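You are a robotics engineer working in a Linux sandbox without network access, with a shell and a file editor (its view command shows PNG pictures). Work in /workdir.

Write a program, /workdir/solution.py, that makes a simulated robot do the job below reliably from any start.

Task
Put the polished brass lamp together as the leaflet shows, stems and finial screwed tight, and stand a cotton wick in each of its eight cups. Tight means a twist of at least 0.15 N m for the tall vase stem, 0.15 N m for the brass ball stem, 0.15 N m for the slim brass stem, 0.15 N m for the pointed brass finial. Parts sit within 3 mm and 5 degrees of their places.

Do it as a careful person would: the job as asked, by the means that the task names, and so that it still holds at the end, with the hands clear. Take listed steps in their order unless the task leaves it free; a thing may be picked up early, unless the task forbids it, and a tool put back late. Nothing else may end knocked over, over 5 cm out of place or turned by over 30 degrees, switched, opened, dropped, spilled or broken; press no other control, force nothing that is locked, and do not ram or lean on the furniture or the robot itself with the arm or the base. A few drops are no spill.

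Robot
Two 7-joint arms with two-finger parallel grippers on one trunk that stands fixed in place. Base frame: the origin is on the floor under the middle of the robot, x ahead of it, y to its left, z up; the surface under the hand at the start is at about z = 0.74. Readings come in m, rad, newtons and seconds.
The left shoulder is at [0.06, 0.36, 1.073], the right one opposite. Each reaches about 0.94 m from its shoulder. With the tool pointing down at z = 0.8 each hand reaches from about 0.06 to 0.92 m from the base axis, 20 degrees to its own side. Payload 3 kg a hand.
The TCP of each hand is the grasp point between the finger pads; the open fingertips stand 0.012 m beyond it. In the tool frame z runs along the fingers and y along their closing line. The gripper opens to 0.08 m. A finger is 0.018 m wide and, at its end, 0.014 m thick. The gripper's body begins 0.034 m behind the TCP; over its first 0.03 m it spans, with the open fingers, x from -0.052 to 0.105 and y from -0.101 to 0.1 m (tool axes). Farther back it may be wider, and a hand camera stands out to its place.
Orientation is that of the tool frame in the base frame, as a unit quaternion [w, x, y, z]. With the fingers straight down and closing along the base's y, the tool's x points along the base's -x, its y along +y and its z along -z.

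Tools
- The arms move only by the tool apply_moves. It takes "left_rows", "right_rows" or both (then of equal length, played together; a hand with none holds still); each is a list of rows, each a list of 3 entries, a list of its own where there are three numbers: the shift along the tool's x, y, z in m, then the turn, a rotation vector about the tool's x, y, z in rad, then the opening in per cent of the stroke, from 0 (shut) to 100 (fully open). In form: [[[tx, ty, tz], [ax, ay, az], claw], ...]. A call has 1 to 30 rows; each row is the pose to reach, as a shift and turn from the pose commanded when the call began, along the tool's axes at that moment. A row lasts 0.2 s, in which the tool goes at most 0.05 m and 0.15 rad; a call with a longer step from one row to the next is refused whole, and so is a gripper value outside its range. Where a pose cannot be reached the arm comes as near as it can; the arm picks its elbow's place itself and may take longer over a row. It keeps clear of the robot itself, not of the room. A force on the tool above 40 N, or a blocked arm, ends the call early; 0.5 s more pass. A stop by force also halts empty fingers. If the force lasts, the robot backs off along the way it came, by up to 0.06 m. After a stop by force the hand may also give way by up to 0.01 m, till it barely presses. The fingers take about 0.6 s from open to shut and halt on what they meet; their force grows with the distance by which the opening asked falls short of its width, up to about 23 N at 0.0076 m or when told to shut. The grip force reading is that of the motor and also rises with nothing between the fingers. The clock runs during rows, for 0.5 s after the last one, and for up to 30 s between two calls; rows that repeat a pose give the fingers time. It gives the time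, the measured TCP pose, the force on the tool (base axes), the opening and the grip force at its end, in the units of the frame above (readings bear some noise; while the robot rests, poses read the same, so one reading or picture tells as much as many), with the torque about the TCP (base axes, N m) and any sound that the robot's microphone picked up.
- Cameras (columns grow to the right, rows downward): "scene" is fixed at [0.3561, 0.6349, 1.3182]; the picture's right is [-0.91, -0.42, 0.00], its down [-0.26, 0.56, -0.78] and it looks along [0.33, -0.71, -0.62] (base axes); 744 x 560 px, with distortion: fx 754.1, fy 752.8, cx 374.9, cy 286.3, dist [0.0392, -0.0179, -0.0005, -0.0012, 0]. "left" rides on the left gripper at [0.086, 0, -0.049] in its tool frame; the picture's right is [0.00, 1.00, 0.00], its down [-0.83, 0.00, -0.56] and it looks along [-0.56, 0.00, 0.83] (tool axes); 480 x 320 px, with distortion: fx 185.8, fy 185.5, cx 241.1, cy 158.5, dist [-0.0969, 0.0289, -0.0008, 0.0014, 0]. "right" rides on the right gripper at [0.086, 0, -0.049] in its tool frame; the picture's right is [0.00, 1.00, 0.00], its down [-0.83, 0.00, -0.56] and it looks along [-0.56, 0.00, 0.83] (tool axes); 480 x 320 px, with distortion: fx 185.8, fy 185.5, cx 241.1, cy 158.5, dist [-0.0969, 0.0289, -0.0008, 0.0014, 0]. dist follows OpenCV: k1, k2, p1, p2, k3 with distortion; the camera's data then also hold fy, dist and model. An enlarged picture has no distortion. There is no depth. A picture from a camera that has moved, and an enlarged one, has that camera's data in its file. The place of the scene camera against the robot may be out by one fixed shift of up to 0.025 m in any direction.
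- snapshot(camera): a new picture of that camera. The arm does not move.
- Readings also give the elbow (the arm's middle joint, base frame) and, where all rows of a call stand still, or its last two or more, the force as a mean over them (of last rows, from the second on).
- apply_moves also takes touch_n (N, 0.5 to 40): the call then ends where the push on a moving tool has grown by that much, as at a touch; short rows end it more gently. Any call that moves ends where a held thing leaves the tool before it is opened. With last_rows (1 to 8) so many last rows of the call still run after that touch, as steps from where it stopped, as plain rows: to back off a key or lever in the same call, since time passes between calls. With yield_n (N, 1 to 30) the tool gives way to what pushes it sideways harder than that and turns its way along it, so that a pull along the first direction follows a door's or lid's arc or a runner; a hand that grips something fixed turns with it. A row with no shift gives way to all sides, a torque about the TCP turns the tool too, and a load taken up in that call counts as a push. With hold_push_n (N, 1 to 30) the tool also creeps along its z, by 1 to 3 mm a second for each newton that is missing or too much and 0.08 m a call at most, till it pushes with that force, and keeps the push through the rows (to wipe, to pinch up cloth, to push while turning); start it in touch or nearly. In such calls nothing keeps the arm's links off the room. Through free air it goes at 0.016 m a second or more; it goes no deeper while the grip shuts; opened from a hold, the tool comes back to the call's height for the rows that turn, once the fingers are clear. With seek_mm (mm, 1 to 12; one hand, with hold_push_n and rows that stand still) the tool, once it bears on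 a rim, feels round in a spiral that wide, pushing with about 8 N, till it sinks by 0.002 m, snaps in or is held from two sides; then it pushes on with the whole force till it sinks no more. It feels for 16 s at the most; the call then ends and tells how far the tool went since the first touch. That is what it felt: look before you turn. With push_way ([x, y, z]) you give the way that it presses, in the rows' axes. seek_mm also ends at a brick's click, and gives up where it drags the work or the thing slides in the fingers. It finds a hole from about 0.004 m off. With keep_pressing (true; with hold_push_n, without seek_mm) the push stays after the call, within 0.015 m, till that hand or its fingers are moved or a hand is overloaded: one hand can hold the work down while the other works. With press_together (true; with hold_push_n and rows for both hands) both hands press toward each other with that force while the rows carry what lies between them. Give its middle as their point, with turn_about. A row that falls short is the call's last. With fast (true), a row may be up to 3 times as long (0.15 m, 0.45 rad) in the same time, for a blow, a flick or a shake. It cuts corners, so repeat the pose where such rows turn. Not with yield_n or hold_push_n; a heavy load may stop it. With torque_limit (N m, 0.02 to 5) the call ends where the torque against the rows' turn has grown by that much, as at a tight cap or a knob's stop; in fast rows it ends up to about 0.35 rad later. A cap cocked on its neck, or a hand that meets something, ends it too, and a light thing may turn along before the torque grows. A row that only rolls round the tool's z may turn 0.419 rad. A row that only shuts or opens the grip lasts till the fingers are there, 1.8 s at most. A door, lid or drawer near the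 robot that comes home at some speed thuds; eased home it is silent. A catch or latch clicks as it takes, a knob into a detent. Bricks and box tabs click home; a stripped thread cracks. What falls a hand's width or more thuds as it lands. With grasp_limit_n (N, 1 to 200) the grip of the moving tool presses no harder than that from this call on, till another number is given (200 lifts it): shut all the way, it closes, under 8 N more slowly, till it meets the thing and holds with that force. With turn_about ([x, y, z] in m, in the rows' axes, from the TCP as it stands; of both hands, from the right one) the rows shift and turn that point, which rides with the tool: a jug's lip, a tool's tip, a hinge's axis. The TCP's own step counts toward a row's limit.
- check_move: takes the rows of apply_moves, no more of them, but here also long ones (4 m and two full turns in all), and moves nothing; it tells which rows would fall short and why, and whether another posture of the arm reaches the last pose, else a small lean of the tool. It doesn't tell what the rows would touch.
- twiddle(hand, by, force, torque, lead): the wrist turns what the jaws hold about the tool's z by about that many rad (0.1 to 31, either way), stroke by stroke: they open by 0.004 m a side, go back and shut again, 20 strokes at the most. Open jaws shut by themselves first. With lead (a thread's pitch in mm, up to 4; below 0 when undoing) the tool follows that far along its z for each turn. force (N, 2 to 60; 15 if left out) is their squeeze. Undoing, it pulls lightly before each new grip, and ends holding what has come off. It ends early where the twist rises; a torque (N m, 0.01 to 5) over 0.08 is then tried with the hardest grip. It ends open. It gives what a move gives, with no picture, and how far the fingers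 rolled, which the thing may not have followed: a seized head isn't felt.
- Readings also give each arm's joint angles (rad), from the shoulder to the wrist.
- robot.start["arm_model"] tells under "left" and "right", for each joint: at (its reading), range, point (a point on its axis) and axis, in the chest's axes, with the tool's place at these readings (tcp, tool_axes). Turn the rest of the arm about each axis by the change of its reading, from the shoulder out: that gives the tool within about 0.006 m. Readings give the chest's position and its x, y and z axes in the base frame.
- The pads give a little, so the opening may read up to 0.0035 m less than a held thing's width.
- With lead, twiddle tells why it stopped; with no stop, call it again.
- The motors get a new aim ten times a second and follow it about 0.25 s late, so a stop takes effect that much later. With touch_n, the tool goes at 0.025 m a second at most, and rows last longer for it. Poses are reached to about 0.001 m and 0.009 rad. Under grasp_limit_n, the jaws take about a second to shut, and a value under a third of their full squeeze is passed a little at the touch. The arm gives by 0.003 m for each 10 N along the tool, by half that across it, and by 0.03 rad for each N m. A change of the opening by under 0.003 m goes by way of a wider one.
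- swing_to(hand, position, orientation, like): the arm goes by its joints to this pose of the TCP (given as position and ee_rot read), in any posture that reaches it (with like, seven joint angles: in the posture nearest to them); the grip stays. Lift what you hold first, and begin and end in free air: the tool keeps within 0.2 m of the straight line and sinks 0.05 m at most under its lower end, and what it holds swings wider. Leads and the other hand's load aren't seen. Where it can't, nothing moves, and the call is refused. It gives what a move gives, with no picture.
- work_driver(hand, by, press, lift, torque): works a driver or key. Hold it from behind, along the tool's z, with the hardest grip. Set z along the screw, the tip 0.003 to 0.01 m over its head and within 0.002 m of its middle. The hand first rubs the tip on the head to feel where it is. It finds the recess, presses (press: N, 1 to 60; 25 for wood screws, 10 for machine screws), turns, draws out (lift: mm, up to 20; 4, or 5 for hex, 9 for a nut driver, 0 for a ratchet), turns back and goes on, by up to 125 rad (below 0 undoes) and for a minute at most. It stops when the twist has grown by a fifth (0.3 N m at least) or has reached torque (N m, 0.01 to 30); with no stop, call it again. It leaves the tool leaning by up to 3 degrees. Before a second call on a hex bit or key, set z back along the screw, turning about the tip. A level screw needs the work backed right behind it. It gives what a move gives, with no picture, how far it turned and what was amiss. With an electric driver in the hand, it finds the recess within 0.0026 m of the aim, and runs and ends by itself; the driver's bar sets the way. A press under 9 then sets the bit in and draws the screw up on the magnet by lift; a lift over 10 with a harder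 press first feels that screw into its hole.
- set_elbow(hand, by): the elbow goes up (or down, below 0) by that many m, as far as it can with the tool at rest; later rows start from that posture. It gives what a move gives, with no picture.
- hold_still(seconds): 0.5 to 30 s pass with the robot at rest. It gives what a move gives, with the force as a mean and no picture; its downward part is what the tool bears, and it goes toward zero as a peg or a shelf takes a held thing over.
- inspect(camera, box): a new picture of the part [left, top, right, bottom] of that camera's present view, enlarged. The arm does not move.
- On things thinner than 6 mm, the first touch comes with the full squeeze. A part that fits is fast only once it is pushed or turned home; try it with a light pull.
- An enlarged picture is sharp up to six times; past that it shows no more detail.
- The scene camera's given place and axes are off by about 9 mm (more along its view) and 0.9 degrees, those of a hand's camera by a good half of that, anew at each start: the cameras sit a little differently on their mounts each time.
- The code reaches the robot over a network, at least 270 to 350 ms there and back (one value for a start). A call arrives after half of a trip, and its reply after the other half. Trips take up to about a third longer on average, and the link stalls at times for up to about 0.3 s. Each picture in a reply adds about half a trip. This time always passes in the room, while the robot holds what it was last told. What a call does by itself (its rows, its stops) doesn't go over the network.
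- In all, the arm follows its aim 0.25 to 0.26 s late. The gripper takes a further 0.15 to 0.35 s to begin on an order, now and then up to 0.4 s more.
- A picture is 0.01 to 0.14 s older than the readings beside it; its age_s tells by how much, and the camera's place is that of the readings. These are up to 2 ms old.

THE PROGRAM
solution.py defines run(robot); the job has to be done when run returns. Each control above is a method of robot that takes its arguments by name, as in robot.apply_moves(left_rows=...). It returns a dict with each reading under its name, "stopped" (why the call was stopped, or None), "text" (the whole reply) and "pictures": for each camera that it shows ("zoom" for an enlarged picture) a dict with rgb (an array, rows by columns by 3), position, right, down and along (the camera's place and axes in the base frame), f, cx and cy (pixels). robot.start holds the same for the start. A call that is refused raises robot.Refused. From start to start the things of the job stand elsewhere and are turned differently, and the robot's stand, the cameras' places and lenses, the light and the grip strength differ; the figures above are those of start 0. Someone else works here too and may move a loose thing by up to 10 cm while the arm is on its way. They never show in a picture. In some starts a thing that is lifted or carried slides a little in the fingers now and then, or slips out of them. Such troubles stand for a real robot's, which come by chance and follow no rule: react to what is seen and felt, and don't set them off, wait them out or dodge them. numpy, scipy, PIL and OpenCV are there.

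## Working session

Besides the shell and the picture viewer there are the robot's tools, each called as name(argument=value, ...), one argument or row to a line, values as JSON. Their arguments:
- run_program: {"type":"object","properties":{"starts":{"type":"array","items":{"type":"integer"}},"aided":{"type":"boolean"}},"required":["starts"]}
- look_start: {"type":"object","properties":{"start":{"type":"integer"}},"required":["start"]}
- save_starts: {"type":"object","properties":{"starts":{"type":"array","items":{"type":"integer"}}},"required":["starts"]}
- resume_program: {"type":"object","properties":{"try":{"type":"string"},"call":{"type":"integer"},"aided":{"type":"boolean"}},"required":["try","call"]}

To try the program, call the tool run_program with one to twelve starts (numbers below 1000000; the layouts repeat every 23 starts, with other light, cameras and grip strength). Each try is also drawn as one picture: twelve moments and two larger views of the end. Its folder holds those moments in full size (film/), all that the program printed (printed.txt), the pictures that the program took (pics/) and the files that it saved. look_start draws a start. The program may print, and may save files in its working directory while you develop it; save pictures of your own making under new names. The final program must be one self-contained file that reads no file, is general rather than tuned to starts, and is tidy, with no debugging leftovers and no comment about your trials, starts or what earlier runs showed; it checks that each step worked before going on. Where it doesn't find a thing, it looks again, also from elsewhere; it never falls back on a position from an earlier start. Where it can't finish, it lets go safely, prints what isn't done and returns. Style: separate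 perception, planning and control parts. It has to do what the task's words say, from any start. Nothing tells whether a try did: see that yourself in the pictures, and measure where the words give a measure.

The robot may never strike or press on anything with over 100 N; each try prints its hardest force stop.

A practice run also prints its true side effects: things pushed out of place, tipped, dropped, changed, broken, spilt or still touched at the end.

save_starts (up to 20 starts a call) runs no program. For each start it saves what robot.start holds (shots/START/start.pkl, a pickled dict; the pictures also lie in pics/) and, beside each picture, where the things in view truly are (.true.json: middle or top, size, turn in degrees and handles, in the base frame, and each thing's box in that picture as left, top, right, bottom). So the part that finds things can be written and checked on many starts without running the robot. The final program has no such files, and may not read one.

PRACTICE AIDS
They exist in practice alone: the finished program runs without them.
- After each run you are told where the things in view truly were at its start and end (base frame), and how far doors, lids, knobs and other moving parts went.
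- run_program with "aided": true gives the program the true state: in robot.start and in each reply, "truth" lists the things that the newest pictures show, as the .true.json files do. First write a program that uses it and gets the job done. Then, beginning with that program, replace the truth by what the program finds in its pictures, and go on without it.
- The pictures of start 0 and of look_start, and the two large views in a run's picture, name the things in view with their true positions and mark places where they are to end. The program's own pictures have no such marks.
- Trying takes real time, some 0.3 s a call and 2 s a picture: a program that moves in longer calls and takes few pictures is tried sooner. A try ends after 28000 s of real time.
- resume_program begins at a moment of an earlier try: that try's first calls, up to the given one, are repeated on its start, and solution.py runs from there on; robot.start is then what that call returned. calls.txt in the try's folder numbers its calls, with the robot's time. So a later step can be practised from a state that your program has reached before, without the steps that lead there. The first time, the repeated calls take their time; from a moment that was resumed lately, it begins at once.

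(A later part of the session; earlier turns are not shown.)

```bash
cd /workdir; cat src/j_plan.py
```

```text
ARMS = {side: Arm(side) for side in SIDES}
YAWS = np.radians(np.arange(0, 360, 10))
HOVER = 0.11
NEAREST = 0.42


@dataclass
class Lamp:
    """The parts that are together so far, from the foot up, the wick in each filled cup, and which parts are tight."""

    parts: list
    wicks: dict = field(default_factory=dict)
    tight: set = field(default_factory=set)

    @property
    def things(self):
        return self.parts + list(self.wicks.values())

    @property
    def seat(self):
        """Where the next part is to rest."""
        return self.parts[-1].pose.outward(UP * self.parts[-1].part.seat)

    @property
    def next_part(self):
        return BRASS_PARTS[len(self.parts)] if len(self.parts) < len(BRASS_PARTS) else None

    @property
    def stem(self):
        """The part whose stud stands out at the top."""
        return next(thing for thing in self.parts[::-1] if thing.part is FOOT or thing.part.lead)

    @property
    def tip(self):
        return self.stem.ends[1]

    def perch(self, part):
        """Where the next part comes to rest when it is let down over the stud: on the seat, or on its thread."""
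        return self.seat + UP * part.turns * part.lead * MM

    @property
    def twist(self):
        """By how much a cup of the upper dish misses being over one of the lower."""
        return wrap(self.dishes[-1].pose.yaw - self.dishes[0].pose.yaw, 2 * np.pi / 15)

    @property
    def turns_left(self):
        """How many turns the top part is from its seat."""
        below, top = self.parts[-2:]
        return (top.pose.at[2] - below.pose.at[2] - below.part.seat) / (top.part.lead * MM)

    @property
    def dishes(self):
        return [thing for thing in self.parts if thing.part.cups]

    @property
    def empty_cups(self):
        """The cups that are due a wick, each as a dish and a number. The upper ones wait for the finial."""
        dishes = self.dishes if self.parts[-1].part is FINIAL else self.dishes[:1]
        return [(dish, cup) for dish in dishes for cup in range(len(dish.part.cups)) if (dish, cup) not in self.wicks]

    def place(self, thing, pose):
        """Take over where one of the parts was seen. The whole lamp shifts with it, and wicks turn with their dish."""
        shift = (pose.at - thing.pose.at) * (1, 1, 0)
        if thing.part.cups:
            slip = wrap(pose.yaw - thing.pose.yaw, 2 * np.pi / len(thing.part.cups))
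            thing.pose = upright(*thing.pose.at, thing.pose.yaw + slip)
        for other in self.parts:
            other.pose = other.pose.shifted(shift)
        for (dish, cup), wick in self.wicks.items():
            wick.pose = Pose(dish.floor_of(cup))

    def grown(self, count):
        """The lamp as it will be with so many parts."""
        lamp = Lamp(list(self.parts), dict(self.wicks))
        for part in BRASS_PARTS[len(lamp.parts):count]:
            lamp.parts.append(Thing(part, Pose(lamp.seat)))
        return lamp


@dataclass
class Spot:
    """A place where a part is taken or left: what is round it, and how the hand may work there.

    The yaws are turns about the part's own axis. Shunned are tool poses that have gone wrong before.
    """

    pose: Pose
    space: Space
    shunned: list
    lift: float = HOVER
    yaws: np.ndarray = field(default_factory=lambda: YAWS)
    most_pitch: float = np.pi
    most_lean: float = 0.0
    twiddled: bool = False


@dataclass
class Hold:
    """A way to have a part between the fingers: its pose in the tool's frame before they shut, and after."""

    before: Pose
    after: Pose
    width: float
    pitch: float
    cost: float

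    @property
    def gap(self):
        """The opening with which the fingers pass down beside the part."""
        return min(self.width + 0.014, FULL_OPENING)

    @property
    def thin(self):
        return self.width < 0.01


@dataclass
class Grasp:
    """A way to take a part: by which arm, with which hold, at which tool pose, and from how far above it."""

    arm: Arm
    hold: Hold
    pose: Pose
    lift: float
    cost: float


def hold_on(height, pad, pitch, roll=0.0):
    """A part's pose in the tool's frame, when the point at this height of its axis is at this place on the pads."""
    axes = hand_axes(0, pitch, roll)
    return Pose(UP * height - axes @ pad, axes).inverse()


@cache
def usual_holds(part):
    """Holds on a part that stands. From above, the fingertips are as low at any pitch. Flat holds reach farther."""
    holds = []
    for pitch in (0.0, 0.2, -0.2, 0.4, -0.4, 0.55, -0.6, 0.7, -0.75, 0.85, -0.9, -1.05, -1.2, -1.35):
        rise = 0.012 * (np.cos(pitch) - 1) + 0.009 * abs(np.sin(pitch)) if abs(pitch) < 1 else -3 * MM
        pose = hold_on(part.grip_height + rise, np.zeros(3), pitch)
        holds.append(Hold(pose, pose, part.grip_width, pitch, 1.2 * abs(pitch)))
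    return holds


@cache
def tip_holds():
    """Holds on a wick's thin end, for cramped places. The wick straightens up between rolled fingers as they shut."""
    pad = UP * 7 * MM
    holds = [Hold(hold_on(0.028, pad, pitch, roll), hold_on(0.028, pad, pitch), 6 * MM, pitch,
                  1.0 + 0.4 * abs(pitch) + 0.4 * abs(roll))
             for pitch in (0.0, 0.15, -0.15, 0.3, -0.3, -0.5, -0.75, -1.0) for roll in (0.0, 0.3, -0.3, 0.5, -0.5)]
    return sorted(holds, key=lambda hold: hold.cost)


def cross_holds(part, height, pitches, depths, cost):
    """Holds across a part at this height of its axis, with the camera to either side, in which it clears the palm."""
    width, holds = part.width_between(height - 8 * MM, height + 8 * MM), []
    for pitch, side, depth in itertools.product(pitches, (1, -1), depths):
        pose = hold_on(height, UP * depth, side * pitch)
        if (distance_from([Thing(part, pose)], GRIPPER_BALLS[:, :3]) - GRIPPER_BALLS[:, 3]).min() > 6 * MM:
            holds.append(Hold(pose, pose, width, side * pitch, cost + 30 * depth))
    return holds


@cache
def side_holds(part):
    """Holds on a part that lies, from which the hand can stand it up. The vase would swing if held by its belly."""
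    heights = [0.049 if part is VASE else part.balance + 3 * MM] + [0.026] * (part is WICK)
    return [hold for rank, height in enumerate(heights)
            for hold in cross_holds(part, height, (0.8, 0.95, 1.1, 1.25, 1.4, 1.57), (4 * MM, 8 * MM), 0.5 * rank)]


@cache
def lying_holds(part):
    """Holds by which a part that lies can be lifted out of a cramped place. Those nearest its balance are best."""
    heights = part.balance + np.array([3, -3, -9, -15]) * MM
    return [hold for rank, height in enumerate(heights[heights > 6 * MM])
            for hold in cross_holds(part, height, (1.25, 1.57, 1.9, 2.15), (5 * MM,), 0.4 * rank)]


def stance(arm, spot, held, gap):
    """The best tool pose at which a part that is held so is on this spot, and its cost, which may be endless."""
    poses = [spot.pose @ Pose(np.zeros(3), axes) @ held.inverse() for axes in turn(np.outer(spot.yaws, UP))]
    lifts = np.linspace(0, spot.lift, 2 + int(spot.lift / 0.035))
    spare = np.min([arm.ease([pose.shifted(UP * lift) for pose in poses]) for lift in lifts[[0, -1]]], axis=0)
    for lift in lifts:
        left = np.flatnonzero(spare > 0)
        if len(left):
            room = spot.space.room(arm, [poses[i].shifted(UP * lift) for i in left], gap)
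            spare[left] = np.minimum(spare[left], room)
    if spot.twiddled:
        spare = ndimage.minimum_filter1d(spare, 11, mode="wrap")
    turned = np.array([wrap(Pose(pose.at, pose.axes @ FINGERS_DOWN).yaw - arm.bearing(pose.at)) for pose in poses])
    tightness = 40 * np.maximum(0.02 - spare, 0) + 150 * np.maximum(2 * spot.space.give - spare, 0)
    costs = np.where(spare > 0, tightness + 0.08 * abs(turned), np.inf)
    at, axes = stacked(poses)
    sight_room = spot.space.sight_room(at + axes @ EYE + UP * 0.036, spot.pose.at + UP * 0.018) - spot.space.give
    costs += 20 * np.clip(0.008 - sight_room, 0, 0.016)
    for other, pose in spot.shunned:
        if other is arm:
            alike = np.linalg.norm(at - pose.at, axis=1) / 0.03 + np.linalg.norm(axes - pose.axes, axis=(1, 2)) / 0.8
            costs += np.maximum(1 - alike, 0)
    return costs.min() + 0.3 * apart(spot.pose.at, arm.shoulder), poses[costs.argmin()]


def footing(arm, part, spot, held, gap):
    """Like a stance, but where the hand can't get low enough, the part may be left leaning to rock upright.

    Gives the cost, the tool pose and the hold that an upright part in its place would have.
    """
    for lean in np.arange(0, spot.most_lean + 1e-6, 0.09):
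        axes = turn([0, lean * np.sign(held.axes[0, 2]), 0]) @ held.axes
        meant = Pose(held.at - axes[:, 2] * part.base_radius * np.sin(lean), axes)
        cost, pose = stance(arm, spot, meant, gap)
        if cost < np.inf:
            return cost + 4 * lean, pose, meant
    return np.inf, None, None


def find_grasp(part, source, target=None, holds=None):
    """The best way to take a part from one spot so that the same grip sets it on another, or None."""
    best = None
    for hold, arm in itertools.product(holds or usual_holds(part), ARMS.values()):
        if (best and best.cost < hold.cost + 0.4) or (target and abs(hold.pitch) > target.most_pitch):
            continue
        cost, pose = stance(arm, source, hold.before, hold.gap)
        cost += hold.cost
        if target and cost < (best.cost if best else np.inf):
            cost += footing(arm, part, target, hold.after, hold.gap)[0]
        if cost < (best.cost if best else np.inf):
            best = Grasp(arm, hold, pose, source.lift, cost)
    return best


@dataclass
class Bench:
    """All that is known of the table, and the choices that follow from it.

    The extent is where the parts stood at first. Taken are places that seemed free and were not.
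    """

    clutter: Clutter
    loose: list = field(default_factory=list)
    lamp: Lamp = field(default_factory=lambda: Lamp([]))
    extent: np.ndarray = None
    shunned: list = field(default_factory=list)
    taken: list = field(default_factory=list)

    @property
    def things(self):
        return self.loose + self.lamp.things

    @property
    def missing(self):
        """The parts of which it is not known where they are."""
        parts = list(ALL_PARTS)
        for thing in self.things:
            parts.remove(thing.part)
        return parts

    def forget(self, thing):
        self.loose = [other for other in self.loose if other is not thing]
        self.lamp.wicks = {cup: wick for cup, wick in self.lamp.wicks.items() if wick is not thing}

    def place(self, thing, pose):
        """Take over where a thing was seen."""
        if thing in self.lamp.parts:
            self.lamp.place(thing, pose)
        else:
            thing.pose = pose

    def put_on(self, thing, yaw):
        """Note that a part has gone over the lamp's stud."""
        thing.pose = upright(*self.lamp.perch(thing.part), yaw)
        self.forget(thing)
        self.lamp.parts.append(thing)

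    def space(self, without=(), snug=()):
        return Space(self.clutter, [thing for thing in self.things if thing not in (*without, *snug)], tuple(snug))

    def hiding(self, thing):
        """What may hide a thing from a hand's camera."""
        return [other.model for other in self.things
                if other is not thing and apart(other.middle, thing.middle) < other.part.radius + 0.07
                and other.ends[:, 2].max() > thing.pose.at[2] + 3 * MM] + list(self.clutter.boards)

    def spot_of(self, thing):
        """The spot where a thing is. A dish is taken with the camera between two cups, what lies with level fingers."""
        under = [dish for dish in self.things
                 if any(np.linalg.norm(floor - dish.pose.inward(thing.pose.at)) < 0.02 for floor in dish.part.cups)]
        spot = Spot(thing.pose, self.space(snug=[thing, *under]), self.shunned, 0.06 if under else HOVER)
        if thing.fallen:
            spot.yaws = np.arctan2(thing.pose.axes[2, 1], thing.pose.axes[2, 0]) + np.array([0, np.pi])
        elif thing.part.cups:
            sector = 2 * np.pi / len(thing.part.cups)
            spot.yaws = YAWS[abs(wrap(YAWS, sector)) < sector / 2 - 0.43]
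        return spot

    def spot_for(self, thing, base):
        """The spot on the table where a thing would stand at this base. It may sit a little deep in the hand."""
        part = thing.part
        return Spot(Pose(base), self.space([thing], [Thing(part, Pose(base - UP * 2 * MM))]), self.shunned,
                    0.05 if part is FOOT else HOVER,
                    most_lean=0.72 * np.arctan2(part.base_radius, part.balance) if part.balance else 0.0)

    def seat_for(self, thing):
        """The spot on the lamp's top for its next part. A cup of the upper dish goes over one of the lower."""
        seat, part = self.lamp.seat, thing.part
        space = self.space([thing], [self.lamp.parts[-1], self.lamp.stem])
        yaws = self.lamp.dishes[0].pose.yaw + np.arange(15) * 2 * np.pi / 15 if part is DISH3 else YAWS
        return Spot(Pose(seat), space, self.shunned, self.lamp.tip[2] - seat[2] + 0.04, yaws, 0.0,
                    twiddled=bool(part.lead))

    def screwing_grasp(self, arm):
        """The way for an arm to turn the lamp's top part. Its cost may be endless."""
        top, hold = self.lamp.parts[-1], usual_holds(self.lamp.parts[-1].part)[0]
        spot = Spot(top.pose, self.space(snug=self.lamp.parts[-3:]), self.shunned, 0.05, twiddled=True)
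        cost, pose = stance(arm, spot, hold.before, hold.gap)
        return Grasp(arm, hold, pose, spot.lift, cost)

    def cup_for(self, thing, dish, cup):
        """The spot for a wick in one of a dish's cups."""
        pose = Pose(dish.floor_of(cup))
        return Spot(pose, self.space([thing], [dish, Thing(WICK, pose)]), self.shunned, 0.05, most_pitch=0.8)

    def ahead(self, part, lamp):
        """The bench as it will be when this part's turn comes, if the lamp is built where this one stands."""
        count = len(BRASS_PARTS) if part is WICK else BRASS_PARTS.index(part)
        gone = BRASS_PARTS[:BRASS_PARTS.index(SLIM) if part is WICK else count]
        return replace(self, loose=[thing for thing in self.loose if thing.part not in gone], lamp=lamp.grown(count))

    def handy(self, thing, lamp, base=None):
        """Tell whether one easy grip will bring a thing to the lamp, from where it is or from this base."""
        later = self.ahead(thing.part, lamp)
        source = later.spot_of(thing) if base is None else later.spot_for(thing, base)
        if source.pose.tilt > 0.3 or apart(source.pose.at, lamp.seat) < FOOT.radius + thing.part.radius + 0.012:
            return False
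        grasp = find_grasp(thing.part, source)
        if grasp is None or grasp.cost > (1.3 if base is None else 0.9):
            return False
        targets = ([later.cup_for(thing, later.lamp.dishes[1], cup) for cup in range(len(DISH3.cups))]
                   if thing.part is WICK else [later.seat_for(thing)])
        return sum(find_grasp(thing.part, source, target) is not None for target in targets) > len(targets) / 2

    def bare_places(self, radius):
        """Places among the lamp's parts where the table is bare of clutter within this radius."""
        places = area_grid(0.01, TABLE_Z).reshape(-1, 3)
        hull = Delaunay(np.r_[self.extent, np.minimum(self.extent, (NEAREST, np.inf))])
        places = places[hull.find_simplex(places[:, :2]) >= 0]
        for place in self.taken:
            places = places[apart(places, place) > radius + 0.06]
        return places[self.clutter.bare_within(places) > radius + 0.012]

    def choose_site(self):
        """Where to build the lamp: within both arms' reach, clear of the clutter and near to where the foot is."""
        foot = self.lamp.parts[0].pose.at
        places = np.r_[[foot], self.bare_places(FOOT.radius)]
        reach = np.max([apart(places, arm.shoulder) for arm in ARMS.values()], axis=0)
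        headroom = np.min([self.clutter.distance(places + UP * height) for height in (0.13, 0.2, 0.28)], axis=0)
        excess = np.maximum([reach - 0.695, abs(places[:, 1]) - 0.09, 0.5 - places[:, 0], 0.125 - headroom], 0).sum(0)
        cost = 8 * apart(places, foot) + 80 * excess
        cost[1:] += 1.5
        for thing in self.loose:
            in_the_way = apart(places, thing.pose.at) < FOOT.radius + thing.part.radius + 0.014
            shaded = np.full(len(places), thing.part not in BRASS_PARTS[:6])
            for arm in ARMS.values():
                wrist = thing.pose.at + 0.09 * unit(on_table(arm.shoulder) - thing.pose.at)
                if apart(thing.pose.at, arm.shoulder) < 0.78:
                    shaded &= np.minimum(apart(places, thing.pose.at), apart(places, wrist) - 0.04) < 0.14
            cost += np.maximum(in_the_way * (3 if thing.part.cups else 1.2), shaded)
        return places[cost.argmin()]

    def parking_places(self, thing, site, arms=tuple(ARMS.values())):
        """Free places to stand a thing on, off the lamp's site and within these arms' reach, the nearest first."""
        places = self.bare_places(thing.part.radius + 0.01)
        for other in self.loose + self.lamp.parts[:1]:
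            if other is not thing:
                radius = other.part.height / 2 if other.fallen else other.part.radius
                places = places[apart(places, other.middle) > thing.part.radius + radius + 0.03]
        reach = np.min([apart(places, arm.shoulder) for arm in arms], axis=0)
        cost = apart(places, thing.pose.at) + 4 * np.maximum(reach - 0.68, 0)
        if thing.part is not FOOT:
            cost += 4 * np.maximum(0.22 - apart(places, site), 0)
        chosen = []
        for place in places[np.argsort(cost)]:
            if len(chosen) < 30 and all(apart(place, other) > 0.04 for other in chosen):
                chosen.append(place)
        return chosen

    def ways_to_lift(self, thing, give=0.0):
        """The spot where a thing is, and those of its holds with which it can be taken there, the easiest first."""
        source = self.spot_of(thing)
        source.space.give = give
        holds = side_holds(thing.part) if thing.fallen else usual_holds(thing.part)
        grasp = find_grasp(thing.part, source, holds=holds)
        if not thing.fallen:
            if grasp and grasp.cost < 1.8:
                return source, holds
            holds = holds + tip_holds() * (thing.part is WICK)
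            source.yaws = np.r_[source.yaws, source.yaws + np.radians(5)]
        grasps = sorted(filter(None, (find_grasp(thing.part, source, holds=[hold]) for hold in holds)),
                        key=lambda grasp: grasp.cost)
        return source, [grasp.hold for grasp in grasps if thing.fallen or grasp.cost < grasps[0].cost + 0.4]

    def plan_shift(self, thing, site, suits, give=0.0):
        """A grasp and a spot that bring a thing to a place that suits, or None."""
        source, holds = self.ways_to_lift(thing, give)
        for place in self.parking_places(thing, site) if holds else ():
            target = self.spot_for(thing, place)
            grasp = find_grasp(thing.part, source, target, holds)
            if grasp and suits(place):
                return grasp, target
        return None

    def plan_laying(self, thing, site, give=0.0):
        """A grasp and a spot that lay a fallen thing in the open, where it can be stood up, or None.

        Where the hand needs some give, it may also take the thing with one finger higher than the other.
        """
        part, source = thing.part, self.spot_of(thing)
        source.space.give = give
        source.yaws = np.add.outer(source.yaws, (0.0, -0.2, 0.2, -0.35, 0.35) if give else (0.0,)).ravel()
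        holds = [hold for hold in lying_holds(part) if find_grasp(part, source, holds=[hold])]
        others = [other for other in self.things if other is not thing]
        places = sorted(self.parking_places(thing, site) if holds else (),
                        key=lambda place: -min(distance_from(others, place), self.clutter.bare_within(place)))
        for place, heading in itertools.product(places[:12], np.pi + np.array([0, -0.6, 0.6, -1.3, 1.3, -2, 2])):
            laid = Thing(part, part.lying(place, heading))
            if min(*distance_from(others, laid.ends), *self.clutter.bare_within(laid.ends)) > part.radius + 0.01:
                later = replace(self, loose=[laid if other is thing else other for other in self.loose])
                target = later.spot_of(laid)
                standing = find_grasp(part, target, later.spot_for(laid, place), side_holds(part))
                grasp = find_grasp(part, source, target, holds) if standing and standing.cost < 3 else None
                if grasp:
                    return grasp, target
        return None

    def blockers(self, thing):
        """The fewest of a thing's nearest neighbours that have to go so that it can be taken."""
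        near = sorted((other for other in self.loose if other is not thing and apart(other.middle, thing.middle) < 0.2),
                      key=lambda other: apart(other.middle, thing.middle) - other.part.radius)
        for gone in [[other] for other in near[:3]] + [near[:2], near[:4]]:
            cleared = replace(self, loose=[other for other in self.loose if other not in gone])
            if gone and cleared.ways_to_lift(thing)[1]:
                return gone
        return []

    def vantages(self, thing, count):
        """Pairs of an arm and a tool pose from which a thing shows well, each from another side."""
        space, options = self.space(), []
        offsets = ((-0.03, 0, 0.13), (0.06, 0, 0.16), (-0.14, 0, 0.13), (-0.17, 0, 0.06))
        for arm, offset in itertools.product(ARMS.values(), offsets):
            poses = [Pose(thing.middle - axes @ offset, axes) for axes in map(hand_axes, YAWS[::3])]
            for pose, ease, room in zip(poses, arm.ease(poses), space.room(arm, poses, FULL_OPENING)):
                if ease > 0.01 and room > 0.015:
                    eye = pose.outward(EYE)
                    cost = 30 * max(0.012 - space.sees(eye, thing), 0) + np.linalg.norm(eye - thing.middle)
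                    options.append((cost + 0.1 * apart(pose.at, arm.shoulder), eye, arm, pose))
        chosen = []
        for _, eye, arm, pose in sorted(options, key=lambda option: option[0]):
            if len(chosen) < count and all(np.linalg.norm(eye - other.outward(EYE)) > 0.12 for _, other in chosen):
                chosen.append((arm, pose))
        return chosen


def posts(arm, yaw=0.0, offset=0.0):
    """Tool poses from which one hand looks over its half of the table."""
    poses = []
    for row, x in enumerate((0.42, 0.55, 0.68, 0.79)):
        for y in (0.12, 0.3, 0.48)[::-1 if row % 2 == 0 else 1]:
            poses.append(Pose(np.array([x + offset, arm.sign * (y - offset), 1.08]), hand_axes(yaw * arm.sign)))
    return [pose for pose, ease in zip(poses, arm.ease(poses)) if ease > 0.006]


def all_posts(yaw=0.0, offset=0.0):
    return [(arm, pose) for arm in ARMS.values() for pose in posts(arm, yaw, offset)]


def calibration_posts(arm):
    """Tool poses above all clutter that differ much in their turn, so that a camera's mount shows."""
    tour = ((0.5, 0.25, 0.0, 0.4), (0.62, 0.2, -1.3, 0.0), (0.62, 0.12, -1.3, 0.35), (0.58, 0.06, 0.0, 0.0),
            (0.62, 0.0, 1.2, 0.0), (0.62, 0.1, 0.3, -0.35))
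    return [Pose(np.array([x, arm.sign * y, 1.08]), hand_axes(arm.sign * yaw, pitch)) for x, y, yaw, pitch in tour]
```

```bash
cd /workdir; cat src/p_scout.py src/m_hand.py
```

```text
class Scout:
    """Takes the hands' cameras round the table and keeps the bench up to date. One hand rests while the other works."""

    def __init__(self, hands, bench):
        self.hands, self.bench = hands, bench

    def rest(self, hand):
        if np.linalg.norm(hand.aim.at - hand.arm.rest.at) > 0.01:
            hand.travel(hand.arm.rest, self.bench.space([hand.load]))

    def call(self, arm):
        """Send the other hand to its rest, and give this arm's hand."""
        for hand in self.hands.values():
            if hand.arm is not arm:
                self.rest(hand)
        return self.hands[arm.side]

    def open_stops(self, stops):
        """Those pairs of an arm and a tool pose at which there is room for the hand and its load."""
        def free(arm, pose):
            hand = self.hands[arm.side]
            load = load_balls(hand.load.part, hand.held) if hand.load else None
            return self.bench.space([hand.load]).room(arm, [pose], FULL_OPENING, load)[0] > 0.01

        return [(arm, pose) for arm, pose in stops if arm.ease([pose])[0] > 0.006 and free(arm, pose)]

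    def go_to(self, arm, pose):
        """Bring a camera to a tool pose. Gives the hand, or None if there is no way."""
        hand = self.call(arm)
        hand.opening = hand.opening if hand.load else FULL_OPENING
        try:
            hand.travel(pose, self.bench.space([hand.load]))
        except NoWay:
            return None
        return hand

    def visit(self, stops):
        """Go to each of these pairs of an arm and a tool pose that can be got to, and yield the hand there."""
        return filter(None, itertools.starmap(self.go_to, self.open_stops(stops)))

    def sweep(self, stops):
        return [hand.look() for hand in self.visit(stops)]

    def calibrate_from_afar(self, things):
        """Learn the cameras' mounts from enlarged pictures of the largest parts."""
        marks = sorted((thing for thing in things if thing.part not in (COLLAR, RING)),
                       key=lambda thing: -thing.part.radius)
        sightings = []
        for hand in self.visit([(arm, pose) for arm in list(ARMS.values())[::-1] for pose in calibration_posts(arm)]):
            view = hand.preview()
            seen = [mark for mark in marks if in_sight(view, mark.pose.at, 30) == 1
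                    and np.linalg.norm(mark.pose.at - view.pose.at) < 0.56]
            sightings += [(hand.zoom_on([mark], 0.02), mark) for mark in seen[:2]]
        calibrate(sightings)

    def examine(self, guesses, stops):
        """Take an enlarged picture of each spot from the post that shows it best, and test what it may be."""
        space, stops = self.bench.space(), self.open_stops(stops)
        previews = [self.hands[arm.side].preview(pose) for arm, pose in stops]
        rounds = {}
        for things in guesses if stops else ():
            costs = [np.linalg.norm(view.pose.at - things[0].middle)
                     + 30 * max(0.012 - space.sees(view.pose.at, things[0]), 0)
                     + (in_sight(view, things[0].pose.at) < 1) for view in previews]
            rounds.setdefault(int(np.argmin(costs)), []).append(things)
        results = []
        for number in sorted(rounds):
            hand = self.go_to(*stops[number])
            for things in rounds[number] if hand else ():
                view = hand.zoom_on(things, 0.02)
                results.append([recognise(thing, view, self.bench.hiding(thing)) for thing in things])
        return results

    def examine_wicks(self, spots, stops, fallen):
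        """Add those of the missing wicks to the bench that are at these spots."""
        count = self.bench.missing.count(WICK)
        guesses = [[Thing(WICK, pose) for pose in postures(WICK, spot, fallen)] for spot in spots]
        known = [thing for thing in self.bench.things if thing.part is WICK]
        self.bench.loose += surest_wicks(self.examine(guesses, stops), known)[:count]

    def search(self, stops, fallen, views=None):
        """Look from these posts for the missing parts, on the table where no known thing stands."""
        bench, views = self.bench, views or self.sweep(stops)
        for view in views:
            view.blockers += [*bench.clutter.boards, Cover(view, bench.things)]

        def allowed(spot):
            return not covered(spot, bench.things) and all(board.distance(spot) > 0 for board in bench.clutter.boards)

        kinds = [part for part in BRASS_PARTS if part in bench.missing]
        guesses = [[thing for score, thing in options[:20 if fallen else 3] if score > options[0][0] - 0.2]
                   for options in guess_brass(views, kinds, fallen) if allowed(options[0][1].pose.at)]
        bench.loose += [thing for _, thing in share_out(self.examine(guesses, stops), 0.45)]
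        count = bench.missing.count(WICK)
        spots = wick_spots(views, allowed, 0.15 if fallen else 0.4) if count else []
        spots = [bench.clutter.ground(spot) for spot in spots]
        for batch in (spots[:count], spots[count:count + 6]):
            if WICK in bench.missing:
                self.examine_wicks(batch, stops, fallen)

    def search_dishes(self):
        """Look for missing wicks in the dishes, which they may have fallen into."""
        for dish in [thing for thing in self.bench.things if thing.part.cups]:
            for stop in self.bench.vantages(dish, 3):
                for hand in self.visit([stop] * (WICK in self.bench.missing)):
                    others = [thing for thing in self.bench.things if thing.part is WICK]
                    self.examine_wicks(pale_spots(dish, hand.zoom_on([dish], 0.01), others), [stop], True)

    def take_stock(self, place):
        """Look at the loose things round a place, where they may have been knocked, and forget those that are gone."""
        for thing in [thing for thing in self.bench.loose if apart(thing.middle, place) < 0.22]:
            if not self.confirm(thing):
                self.bench.forget(thing)

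    def search_round(self, place):
        """Look for the missing parts from the posts near a place, and then from others till all are found."""
        near = sorted(self.open_stops(all_posts()), key=lambda stop: apart(stop[1].at, place))[:8]
        self.search(sorted(near, key=lambda stop: stop[0].side), True)
        if self.bench.missing:
            self.take_stock(place)
        for yaw, offset in ((-0.7, 0.05), (0.7, -0.03)):
            if self.bench.missing:
                self.search(all_posts(yaw, offset), True)
            if WICK in self.bench.missing and yaw < 0:
                self.search_dishes()

    def survey(self):
        """Calibrate the cameras, map the clutter and find all parts."""
        bench, stops = self.bench, all_posts()
        for hand in self.hands.values():
            hand.move(Pose(on_table(hand.aim.at) + UP * (hand.arm.rest.at[2] - TABLE_Z), hand.aim.axes))
        views = self.sweep(stops)
        for hand in self.hands.values():
            hand.camera.learn_grey([view for view in views if view.camera is hand.camera])
        self.calibrate_from_afar([thing for _, thing in share_out(guess_brass(views, BRASS_PARTS), 0.5)])
        points, brightness = stereo_points(views), bright_table(views)
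        bench.clutter = Clutter.mapped(points[points[:, 2] > TABLE_Z + 0.115], brightness, [])
        self.search(stops, False, views)
        for yaw, offset in ((-0.7, 0.05), (0.7, -0.03)):
            if bench.missing:
                self.search(all_posts(yaw, offset), False)
        if FOOT in bench.missing:
            raise Trouble("the lamp foot was not found")
        bench.clutter = Clutter.mapped(points, brightness, bench.loose)
        bench.extent = np.array([thing.pose.at[:2] for thing in bench.loose])
        bench.lamp.parts = [thing for thing in bench.loose if thing.part is FOOT]
        bench.forget(bench.lamp.parts[0])

    def confirm(self, thing):
        """Look at a thing from up to two sides and correct its pose. Tells whether it is about where it was."""
        may_have_fallen = thing.part.balance and thing not in self.bench.lamp.parts
        for hand in self.visit(self.bench.vantages(thing, 2)):
            pose, support = locate(thing, hand.zoom_on([thing], 0.025), 0.02, self.bench.hiding(thing))
            note("confirm", thing, pose, support)
            if support > enough(thing.part) + (0.2 if may_have_fallen else 0.08):
                self.bench.place(thing, pose)
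                return True
        return False

    def find_lamp(self):
        """Find the lamp anew, from high above. It is the largest brass thing that is not known to be something else."""
        bench, foot = self.bench, self.bench.lamp.parts[0]
        views = self.sweep([(arm, pose.shifted(UP * 0.07)) for arm, pose in all_posts()])
        for view in views:
            view.blockers += [*bench.clutter.boards, Cover(view, bench.loose)]
        for spot, _ in sorted(brass_spots(views), key=lambda found: -found[1])[:3]:
            nearest = sorted(views, key=lambda view: apart(view.pose.at, spot))[:5]
            bench.place(foot, best_match(FOOT, [Pose(spot)], nearest, 0.03)[1])
            if self.confirm(foot) or self.confirm(bench.lamp.stem):
                return
        raise Hopeless("the lamp was not found again")

    def find_on_stud(self, thing):
        """See whether the lamp's next part has dropped onto the stud. If it has, it counts as put on."""
        bench, lamp, before = self.bench, self.bench.lamp, thing.pose
        if thing.part is not lamp.next_part or apart(before.at, lamp.seat) > 0.06:
            return False
        thing.pose = upright(*lamp.perch(thing.part), before.yaw)
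        sightings = [locate(thing, hand.zoom_on([thing], 0.01), 3 * MM, bench.hiding(thing))
                     for hand in self.visit(bench.vantages(thing, 2))]
        note("stud", *itertools.chain(*sightings))
        if sightings and all(support > enough(thing.part) and apart(pose.at, lamp.seat) < 4 * MM
                             for pose, support in sightings):
            bench.put_on(thing, sightings[-1][0].yaw)
            return True
        thing.pose = before
        return False

    def find_again(self, thing):
        """Find a thing that is not where it was. What was on the lamp counts as on it unless it turns up elsewhere."""
        bench, lamp = self.bench, self.bench.lamp
        if thing in lamp.parts:
            self.find_lamp()
        if thing is lamp.parts[0] or self.find_on_stud(thing) or self.confirm(thing) or thing in lamp.parts[:-1]:
            return
        before = Lamp(list(lamp.parts), dict(lamp.wicks))
        lamp.parts = [other for other in lamp.parts if other is not thing]
        bench.forget(thing)
        count = bench.missing.count(thing.part)
        self.search_round(thing.pose.at)
        if bench.missing.count(thing.part) == count:
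            lamp.parts, lamp.wicks = before.parts, before.wicks


# --------------------------------------------------------------------------
# Control
# --------------------------------------------------------------------------


class Stopped(Trouble):
    """A move ended early, for a reason that was not asked for."""


class Shifted(Trouble):
    """A thing was found off its place, so that the plan for it no longer holds."""


class Lost(Trouble):
    """It is no longer known where a thing is."""

    def __init__(self, thing, reason):
        super().__init__(f"the {thing.part.name} {reason}")
        self.thing = thing


class Missed(Lost):
    """The fingers did not get hold of a thing."""


class Hopeless(Trouble):
    """There is no use in trying again."""


class Hand:
    """One arm with its gripper and camera.

    Rows count from the commanded pose, which no reading gives, so the hand keeps an estimate of it: its aim.
    Its load is the thing that it holds, and its source the pose at which it took that. Its task is the pose at which it
    is to work, and its entry the pose above that.
    """

    def __init__(self, robot, side, readings):
        self.robot, self.side, self.readings = robot, side, readings
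        self.arm = ARMS[side]
        self.camera = Camera()
        self.aim = self.pose
        self.doubt = MM
        self.opening = min(self.width, FULL_OPENING)
        self.load = self.hold = self.source = self.task = self.entry = None
        self.usual_posture = self.reading("joint angles")
        self.cramped = False
        self.lens = robot.snapshot(camera=side)["pictures"][side]
        self.lens_place = self.pose.inverse() @ View(self.lens, self.camera).stated

    def reading(self, name):
        return self.readings[f"{self.side}_{name}"]

    @property
    def pose(self):
        w, x, y, z = self.reading("ee_rot")
        return Pose(np.array(self.reading("position"), float), Rotation.from_quat([x, y, z, w]).as_matrix())

    @property
    def width(self):
        return self.reading("grip_width")

    @property
    def held(self):
        """The load's pose in the tool's frame."""
        return self.hold.after

    def read(self, reply):
        self.readings.update({name: value for name, value in reply.items() if name != "pictures"})
        return reply

    def take_up(self, thing, hold, held):
        self.load, self.hold = thing, replace(hold, after=held)
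        thing.pose = self.pose @ held

    def follow_load(self, stopped):
        """Keep the load's pose in step with the hand, as long as it is still there."""
        thing = self.load
        thing.pose = self.pose @ self.held
        if "left the tool" in stopped or (self.width < MM and not self.hold.thin):
            self.load, thing.pose = None, upright(*on_table(thing.middle), thing.pose.yaw)
            self.take_aim()
            raise Lost(thing, "has slipped out of the fingers")

    def settle_aim(self, travel, scatter):
        """Draw the aim toward the measured pose, the more so the farther the hand has gone unchecked."""
        self.doubt = np.hypot(self.doubt, 0.1 * MM + 0.004 * travel)
        error = self.pose.at - self.aim.at
        twist = Rotation.from_matrix(self.pose.axes @ self.aim.axes.T).as_rotvec()
        if np.linalg.norm(error) > 5 * MM or np.linalg.norm(twist) > 0.03:
            return self.take_aim()
        gain = self.doubt ** 2 / (self.doubt ** 2 + scatter ** 2)
        self.aim = Pose(self.aim.at + gain * error, turn(0.2 * twist) @ self.aim.axes)
        self.doubt *= np.sqrt(1 - gain)

    def take_aim(self):
        self.aim, self.doubt = self.pose, MM

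    def play(self, poses, **options):
        """Run one call through these poses, a row to each."""
        rows = []
        for pose in poses:
            step = self.aim.inverse() @ pose
            rows.append([step.at.tolist(), Rotation.from_matrix(step.axes).as_rotvec().tolist(),
                         float(np.clip(100 * self.opening / FULL_OPENING, 0, 100))])
        start = self.aim
        reply = self.read(self.robot.apply_moves(**{f"{self.side}_rows": rows}, **options))
        way = poses[-1].at - start.at
        travel = np.linalg.norm(way)
        if reply["stopped"] and "as much as was asked" not in reply["stopped"]:
            self.take_aim()
        elif reply["stopped"]:
            self.aim = start.shifted(unit(way) * ((self.pose.at - start.at) @ unit(way)))
        else:
            self.aim = poses[-1]
            self.settle_aim(travel, 0.6 * MM if travel < 0.1 else 1.5 * MM)
        if self.load:
            self.follow_load(reply["stopped"] or "")
        return reply["stopped"]

    def move(self, *goals, pace=0.04):
        """Go through these poses in free air, easing in and out of each leg, and come to rest."""
        legs = []
        for start, goal in zip((self.aim, *goals), goals):
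            legs += self.arm.legs(start, goal, pace)
        legs[-1] += [goals[-1]] * 2
        while legs:
            poses = legs.pop(0)
            while legs and len(poses) + len(legs[0]) <= MAX_ROWS:
                poses = poses + legs.pop(0)
            stopped = self.play(poses)
            if stopped:
                raise Stopped(stopped)
        if np.linalg.norm(self.pose.at - goals[-1].at) > 0.012:
            self.cramped = True
            raise Stopped("the hand fell short")

    def way_to(self, goal, space):
        load = load_balls(self.load.part, self.held) if self.load else None
        return space.route(self.arm, self.aim, goal, max(self.opening, self.width), load)

    def unwind(self, space):
        """Take the hand up and aside as it is turned, and there swing the arm back into its usual posture."""
        clear = self.arm.rest.shifted(UP * 0.08)
        with suppress(Stopped):
            self.move(*self.way_to(Pose(clear.at, self.aim.axes), space))
        self.cramped = False
        if self.pose.at[2] > clear.at[2] - 0.06:
            x, y, z, w = Rotation.from_matrix(clear.axes).as_quat().tolist()
            self.read(self.robot.swing_to(hand=self.side, position=clear.at.tolist(), orientation=[w, x, y, z],
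                                          like=list(self.usual_posture)))
            self.take_aim()

    def travel(self, goal, space, pace=0.04):
        """Go to this pose by a free way. A wrist that has flipped over and an elbow that has strayed are put right."""
        if self.cramped or (abs(self.reading("joint angles")[4]) > 1.7 and not self.load):
            self.unwind(space)
        self.move(*self.way_to(goal, space), pace=pace)
        elbow = self.arm.joints(*stacked([self.pose]))[1][0]
        if np.linalg.norm(elbow - self.reading("elbow")) > 0.08:
            self.read(self.robot.set_elbow(hand=self.side, by=float(elbow[2] - self.reading("elbow")[2])))

    def enter(self, task, offset, space, pace=0.04):
        """Go to the pose from which the hand is to go down to a task."""
        self.task = task
        self.travel(task.shifted(offset), space, pace)
        self.entry = self.aim

    def withdraw(self, pace=0.015):
        """Rise straight to the height from which the hand went down."""
        if self.entry and self.entry.at[2] > self.aim.at[2] + 2 * MM:
            self.move(self.aim.shifted(UP * (self.entry.at[2] - self.aim.at[2])), pace=pace)
        self.task = self.entry = None

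    def feel(self, goal, force, step=4 * MM):
        """Go slowly to this pose. Tells whether the hand met something on the way."""
        count = int(np.clip(np.ceil(np.linalg.norm(goal.at - self.aim.at) / step), 1, MAX_ROWS))
        stopped = self.play(self.arm.between(self.aim, goal, np.arange(1, count + 1) / count), touch_n=force)
        if stopped and "as much as was asked" not in stopped:
            raise Stopped(stopped)
        return bool(stopped)

    def grip(self, opening, **options):
        self.opening = opening
        self.play([self.aim], **options)
        self.doubt = MM

    def twiddle(self, **options):
        """Turn what is between the fingers. Gives how far they rolled, and whether the twist rose as asked."""
        reply = self.read(self.robot.twiddle(hand=self.side, **options))
        self.opening = self.width
        self.take_aim()
        return abs(reply.get("fingers rolled", 0.0)), "torque asked" in (reply["stopped"] or "")

    def fingers(self):
        return Fingers(self.pose, self.width + 2 * MM, self.camera.margin)

    def tool_in(self, view):
        """Where the tool was when this picture was taken."""
        return view.stated @ self.lens_place.inverse()

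    def view_of(self, picture):
        view = View(picture, self.camera, [self.fingers()])
        if self.load:
            self.load.pose = self.tool_in(view) @ self.held
        return view

    def look(self):
        """Take the whole picture."""
        view = self.view_of(self.robot.snapshot(camera=self.side)["pictures"][self.side])
        view.blockers += [Cover(view, [self.load])] if self.load else []
        return view

    def preview(self, pose=None):
        """The view that the camera would have with the hand at this pose."""
        pose = pose or self.pose
        view = View(self.lens, self.camera, [replace(self.fingers(), tool=pose)])
        view.stated = pose @ self.lens_place
        return view

    def zoom(self, points, margin):
        """Take an enlarged picture of these points, with a margin in metres round them."""
        view = self.preview()
        points = np.reshape(points, (-1, 3))
        pixels = view.project(points)
        pad = margin * view.scale(points.mean(0))
        low, high = pixels.min(0) - pad, pixels.max(0) + pad
        half = view.size / 2 * np.clip(((high - low) / view.size).max(), 1 / 6.5, 1)
        middle = np.clip((low + high) / 2, half, view.size - half)
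        box = [int(round(edge)) for edge in (*(middle - half), *(middle + half))]
        return self.view_of(self.robot.inspect(camera=self.side, box=box)["pictures"]["zoom"])

    def zoom_on(self, things, margin):
        corners = [thing.pose.outward(solid.rings(8).reshape(-1, 3)) for thing in things for solid in thing.part.solids]
        return self.zoom(np.concatenate(corners), margin)
```

```bash
cd /workdir; cat dev/y1.py; cat runs/032_start121/printed.txt; ls runs/032_start121 | head; tail -n 260 runs/032_start121/calls.txt | cut -c1-170 | head -n 10
```

```text
exec(open('/workdir/dev/lib.py').read())
import json
def pv(p):
    j=json.load(open(p[:-4]+'.json')); j['rgb']=np.array(Image.open(p).convert('RGB')); return View(j,Camera())
def trace(run,ax,y5,y3,lo,hi):
    ims=[];lab=[]
    for p in sorted(glob.glob(f'/workdir/runs/{run}/pics/*zoom.png')):
        n=int(os.path.basename(p).split('_')[0])
        if not lo<=n<=hi: continue
        v=pv(p); out=[]
        for part,z,y in ((DISH5,.924,y5),(DISH3,1.014,y3)):
            t=Thing(part,upright(*ax,z,np.radians(y-90)))
            px=v.project(np.array([t.floor_of(c) for c in range(len(part.cups))]))
            if ((px>0)&(px<v.size)).all(1).sum()<3: continue
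            pose,s=locate(t,v,.01)
            if s>.4: out.append(f'{part.name[:5]} {np.degrees(wrap(pose.yaw-t.pose.yaw,2*np.pi/len(part.cups))):+.1f} ({s:.2f})')
        if out: print(n,out); ims.append(v.rgb); lab.append(f'{n} {out}')
    return ims,lab
if __name__=='__main__':
    ims,lab=trace('029_start122',(.631,-.008),-92,142,560,781); sheet([cv2.resize(i,(400,267)) for i in ims[:16]],4,labels=lab)
The tall vase stem is tight at 0.25 N m.
The ball stem is tight at 0.25 N m.
A wick of the five-cup dish is astray in its cup.
The slim stem is tight at 0.32 N m.
The three-cup dish is 1 mm off its place in the fingers.
The three-cup dish is 2 mm off its place in the fingers.
The finial is tight at 0.25 N m.
Not done: the three-cup dish is turned off its place.
calls.txt
film
film.png
pics
printed.txt
solution.py
411 1020.6 s apply_moves
412 1020.9 s inspect
413 1025.8 s apply_moves
414 1026.1 s inspect
415 1029.0 s apply_moves
416 1031.0 s apply_moves
417 1031.3 s inspect
418 1033.7 s apply_moves
419 1036.5 s apply_moves
420 1041.4 s apply_moves
```

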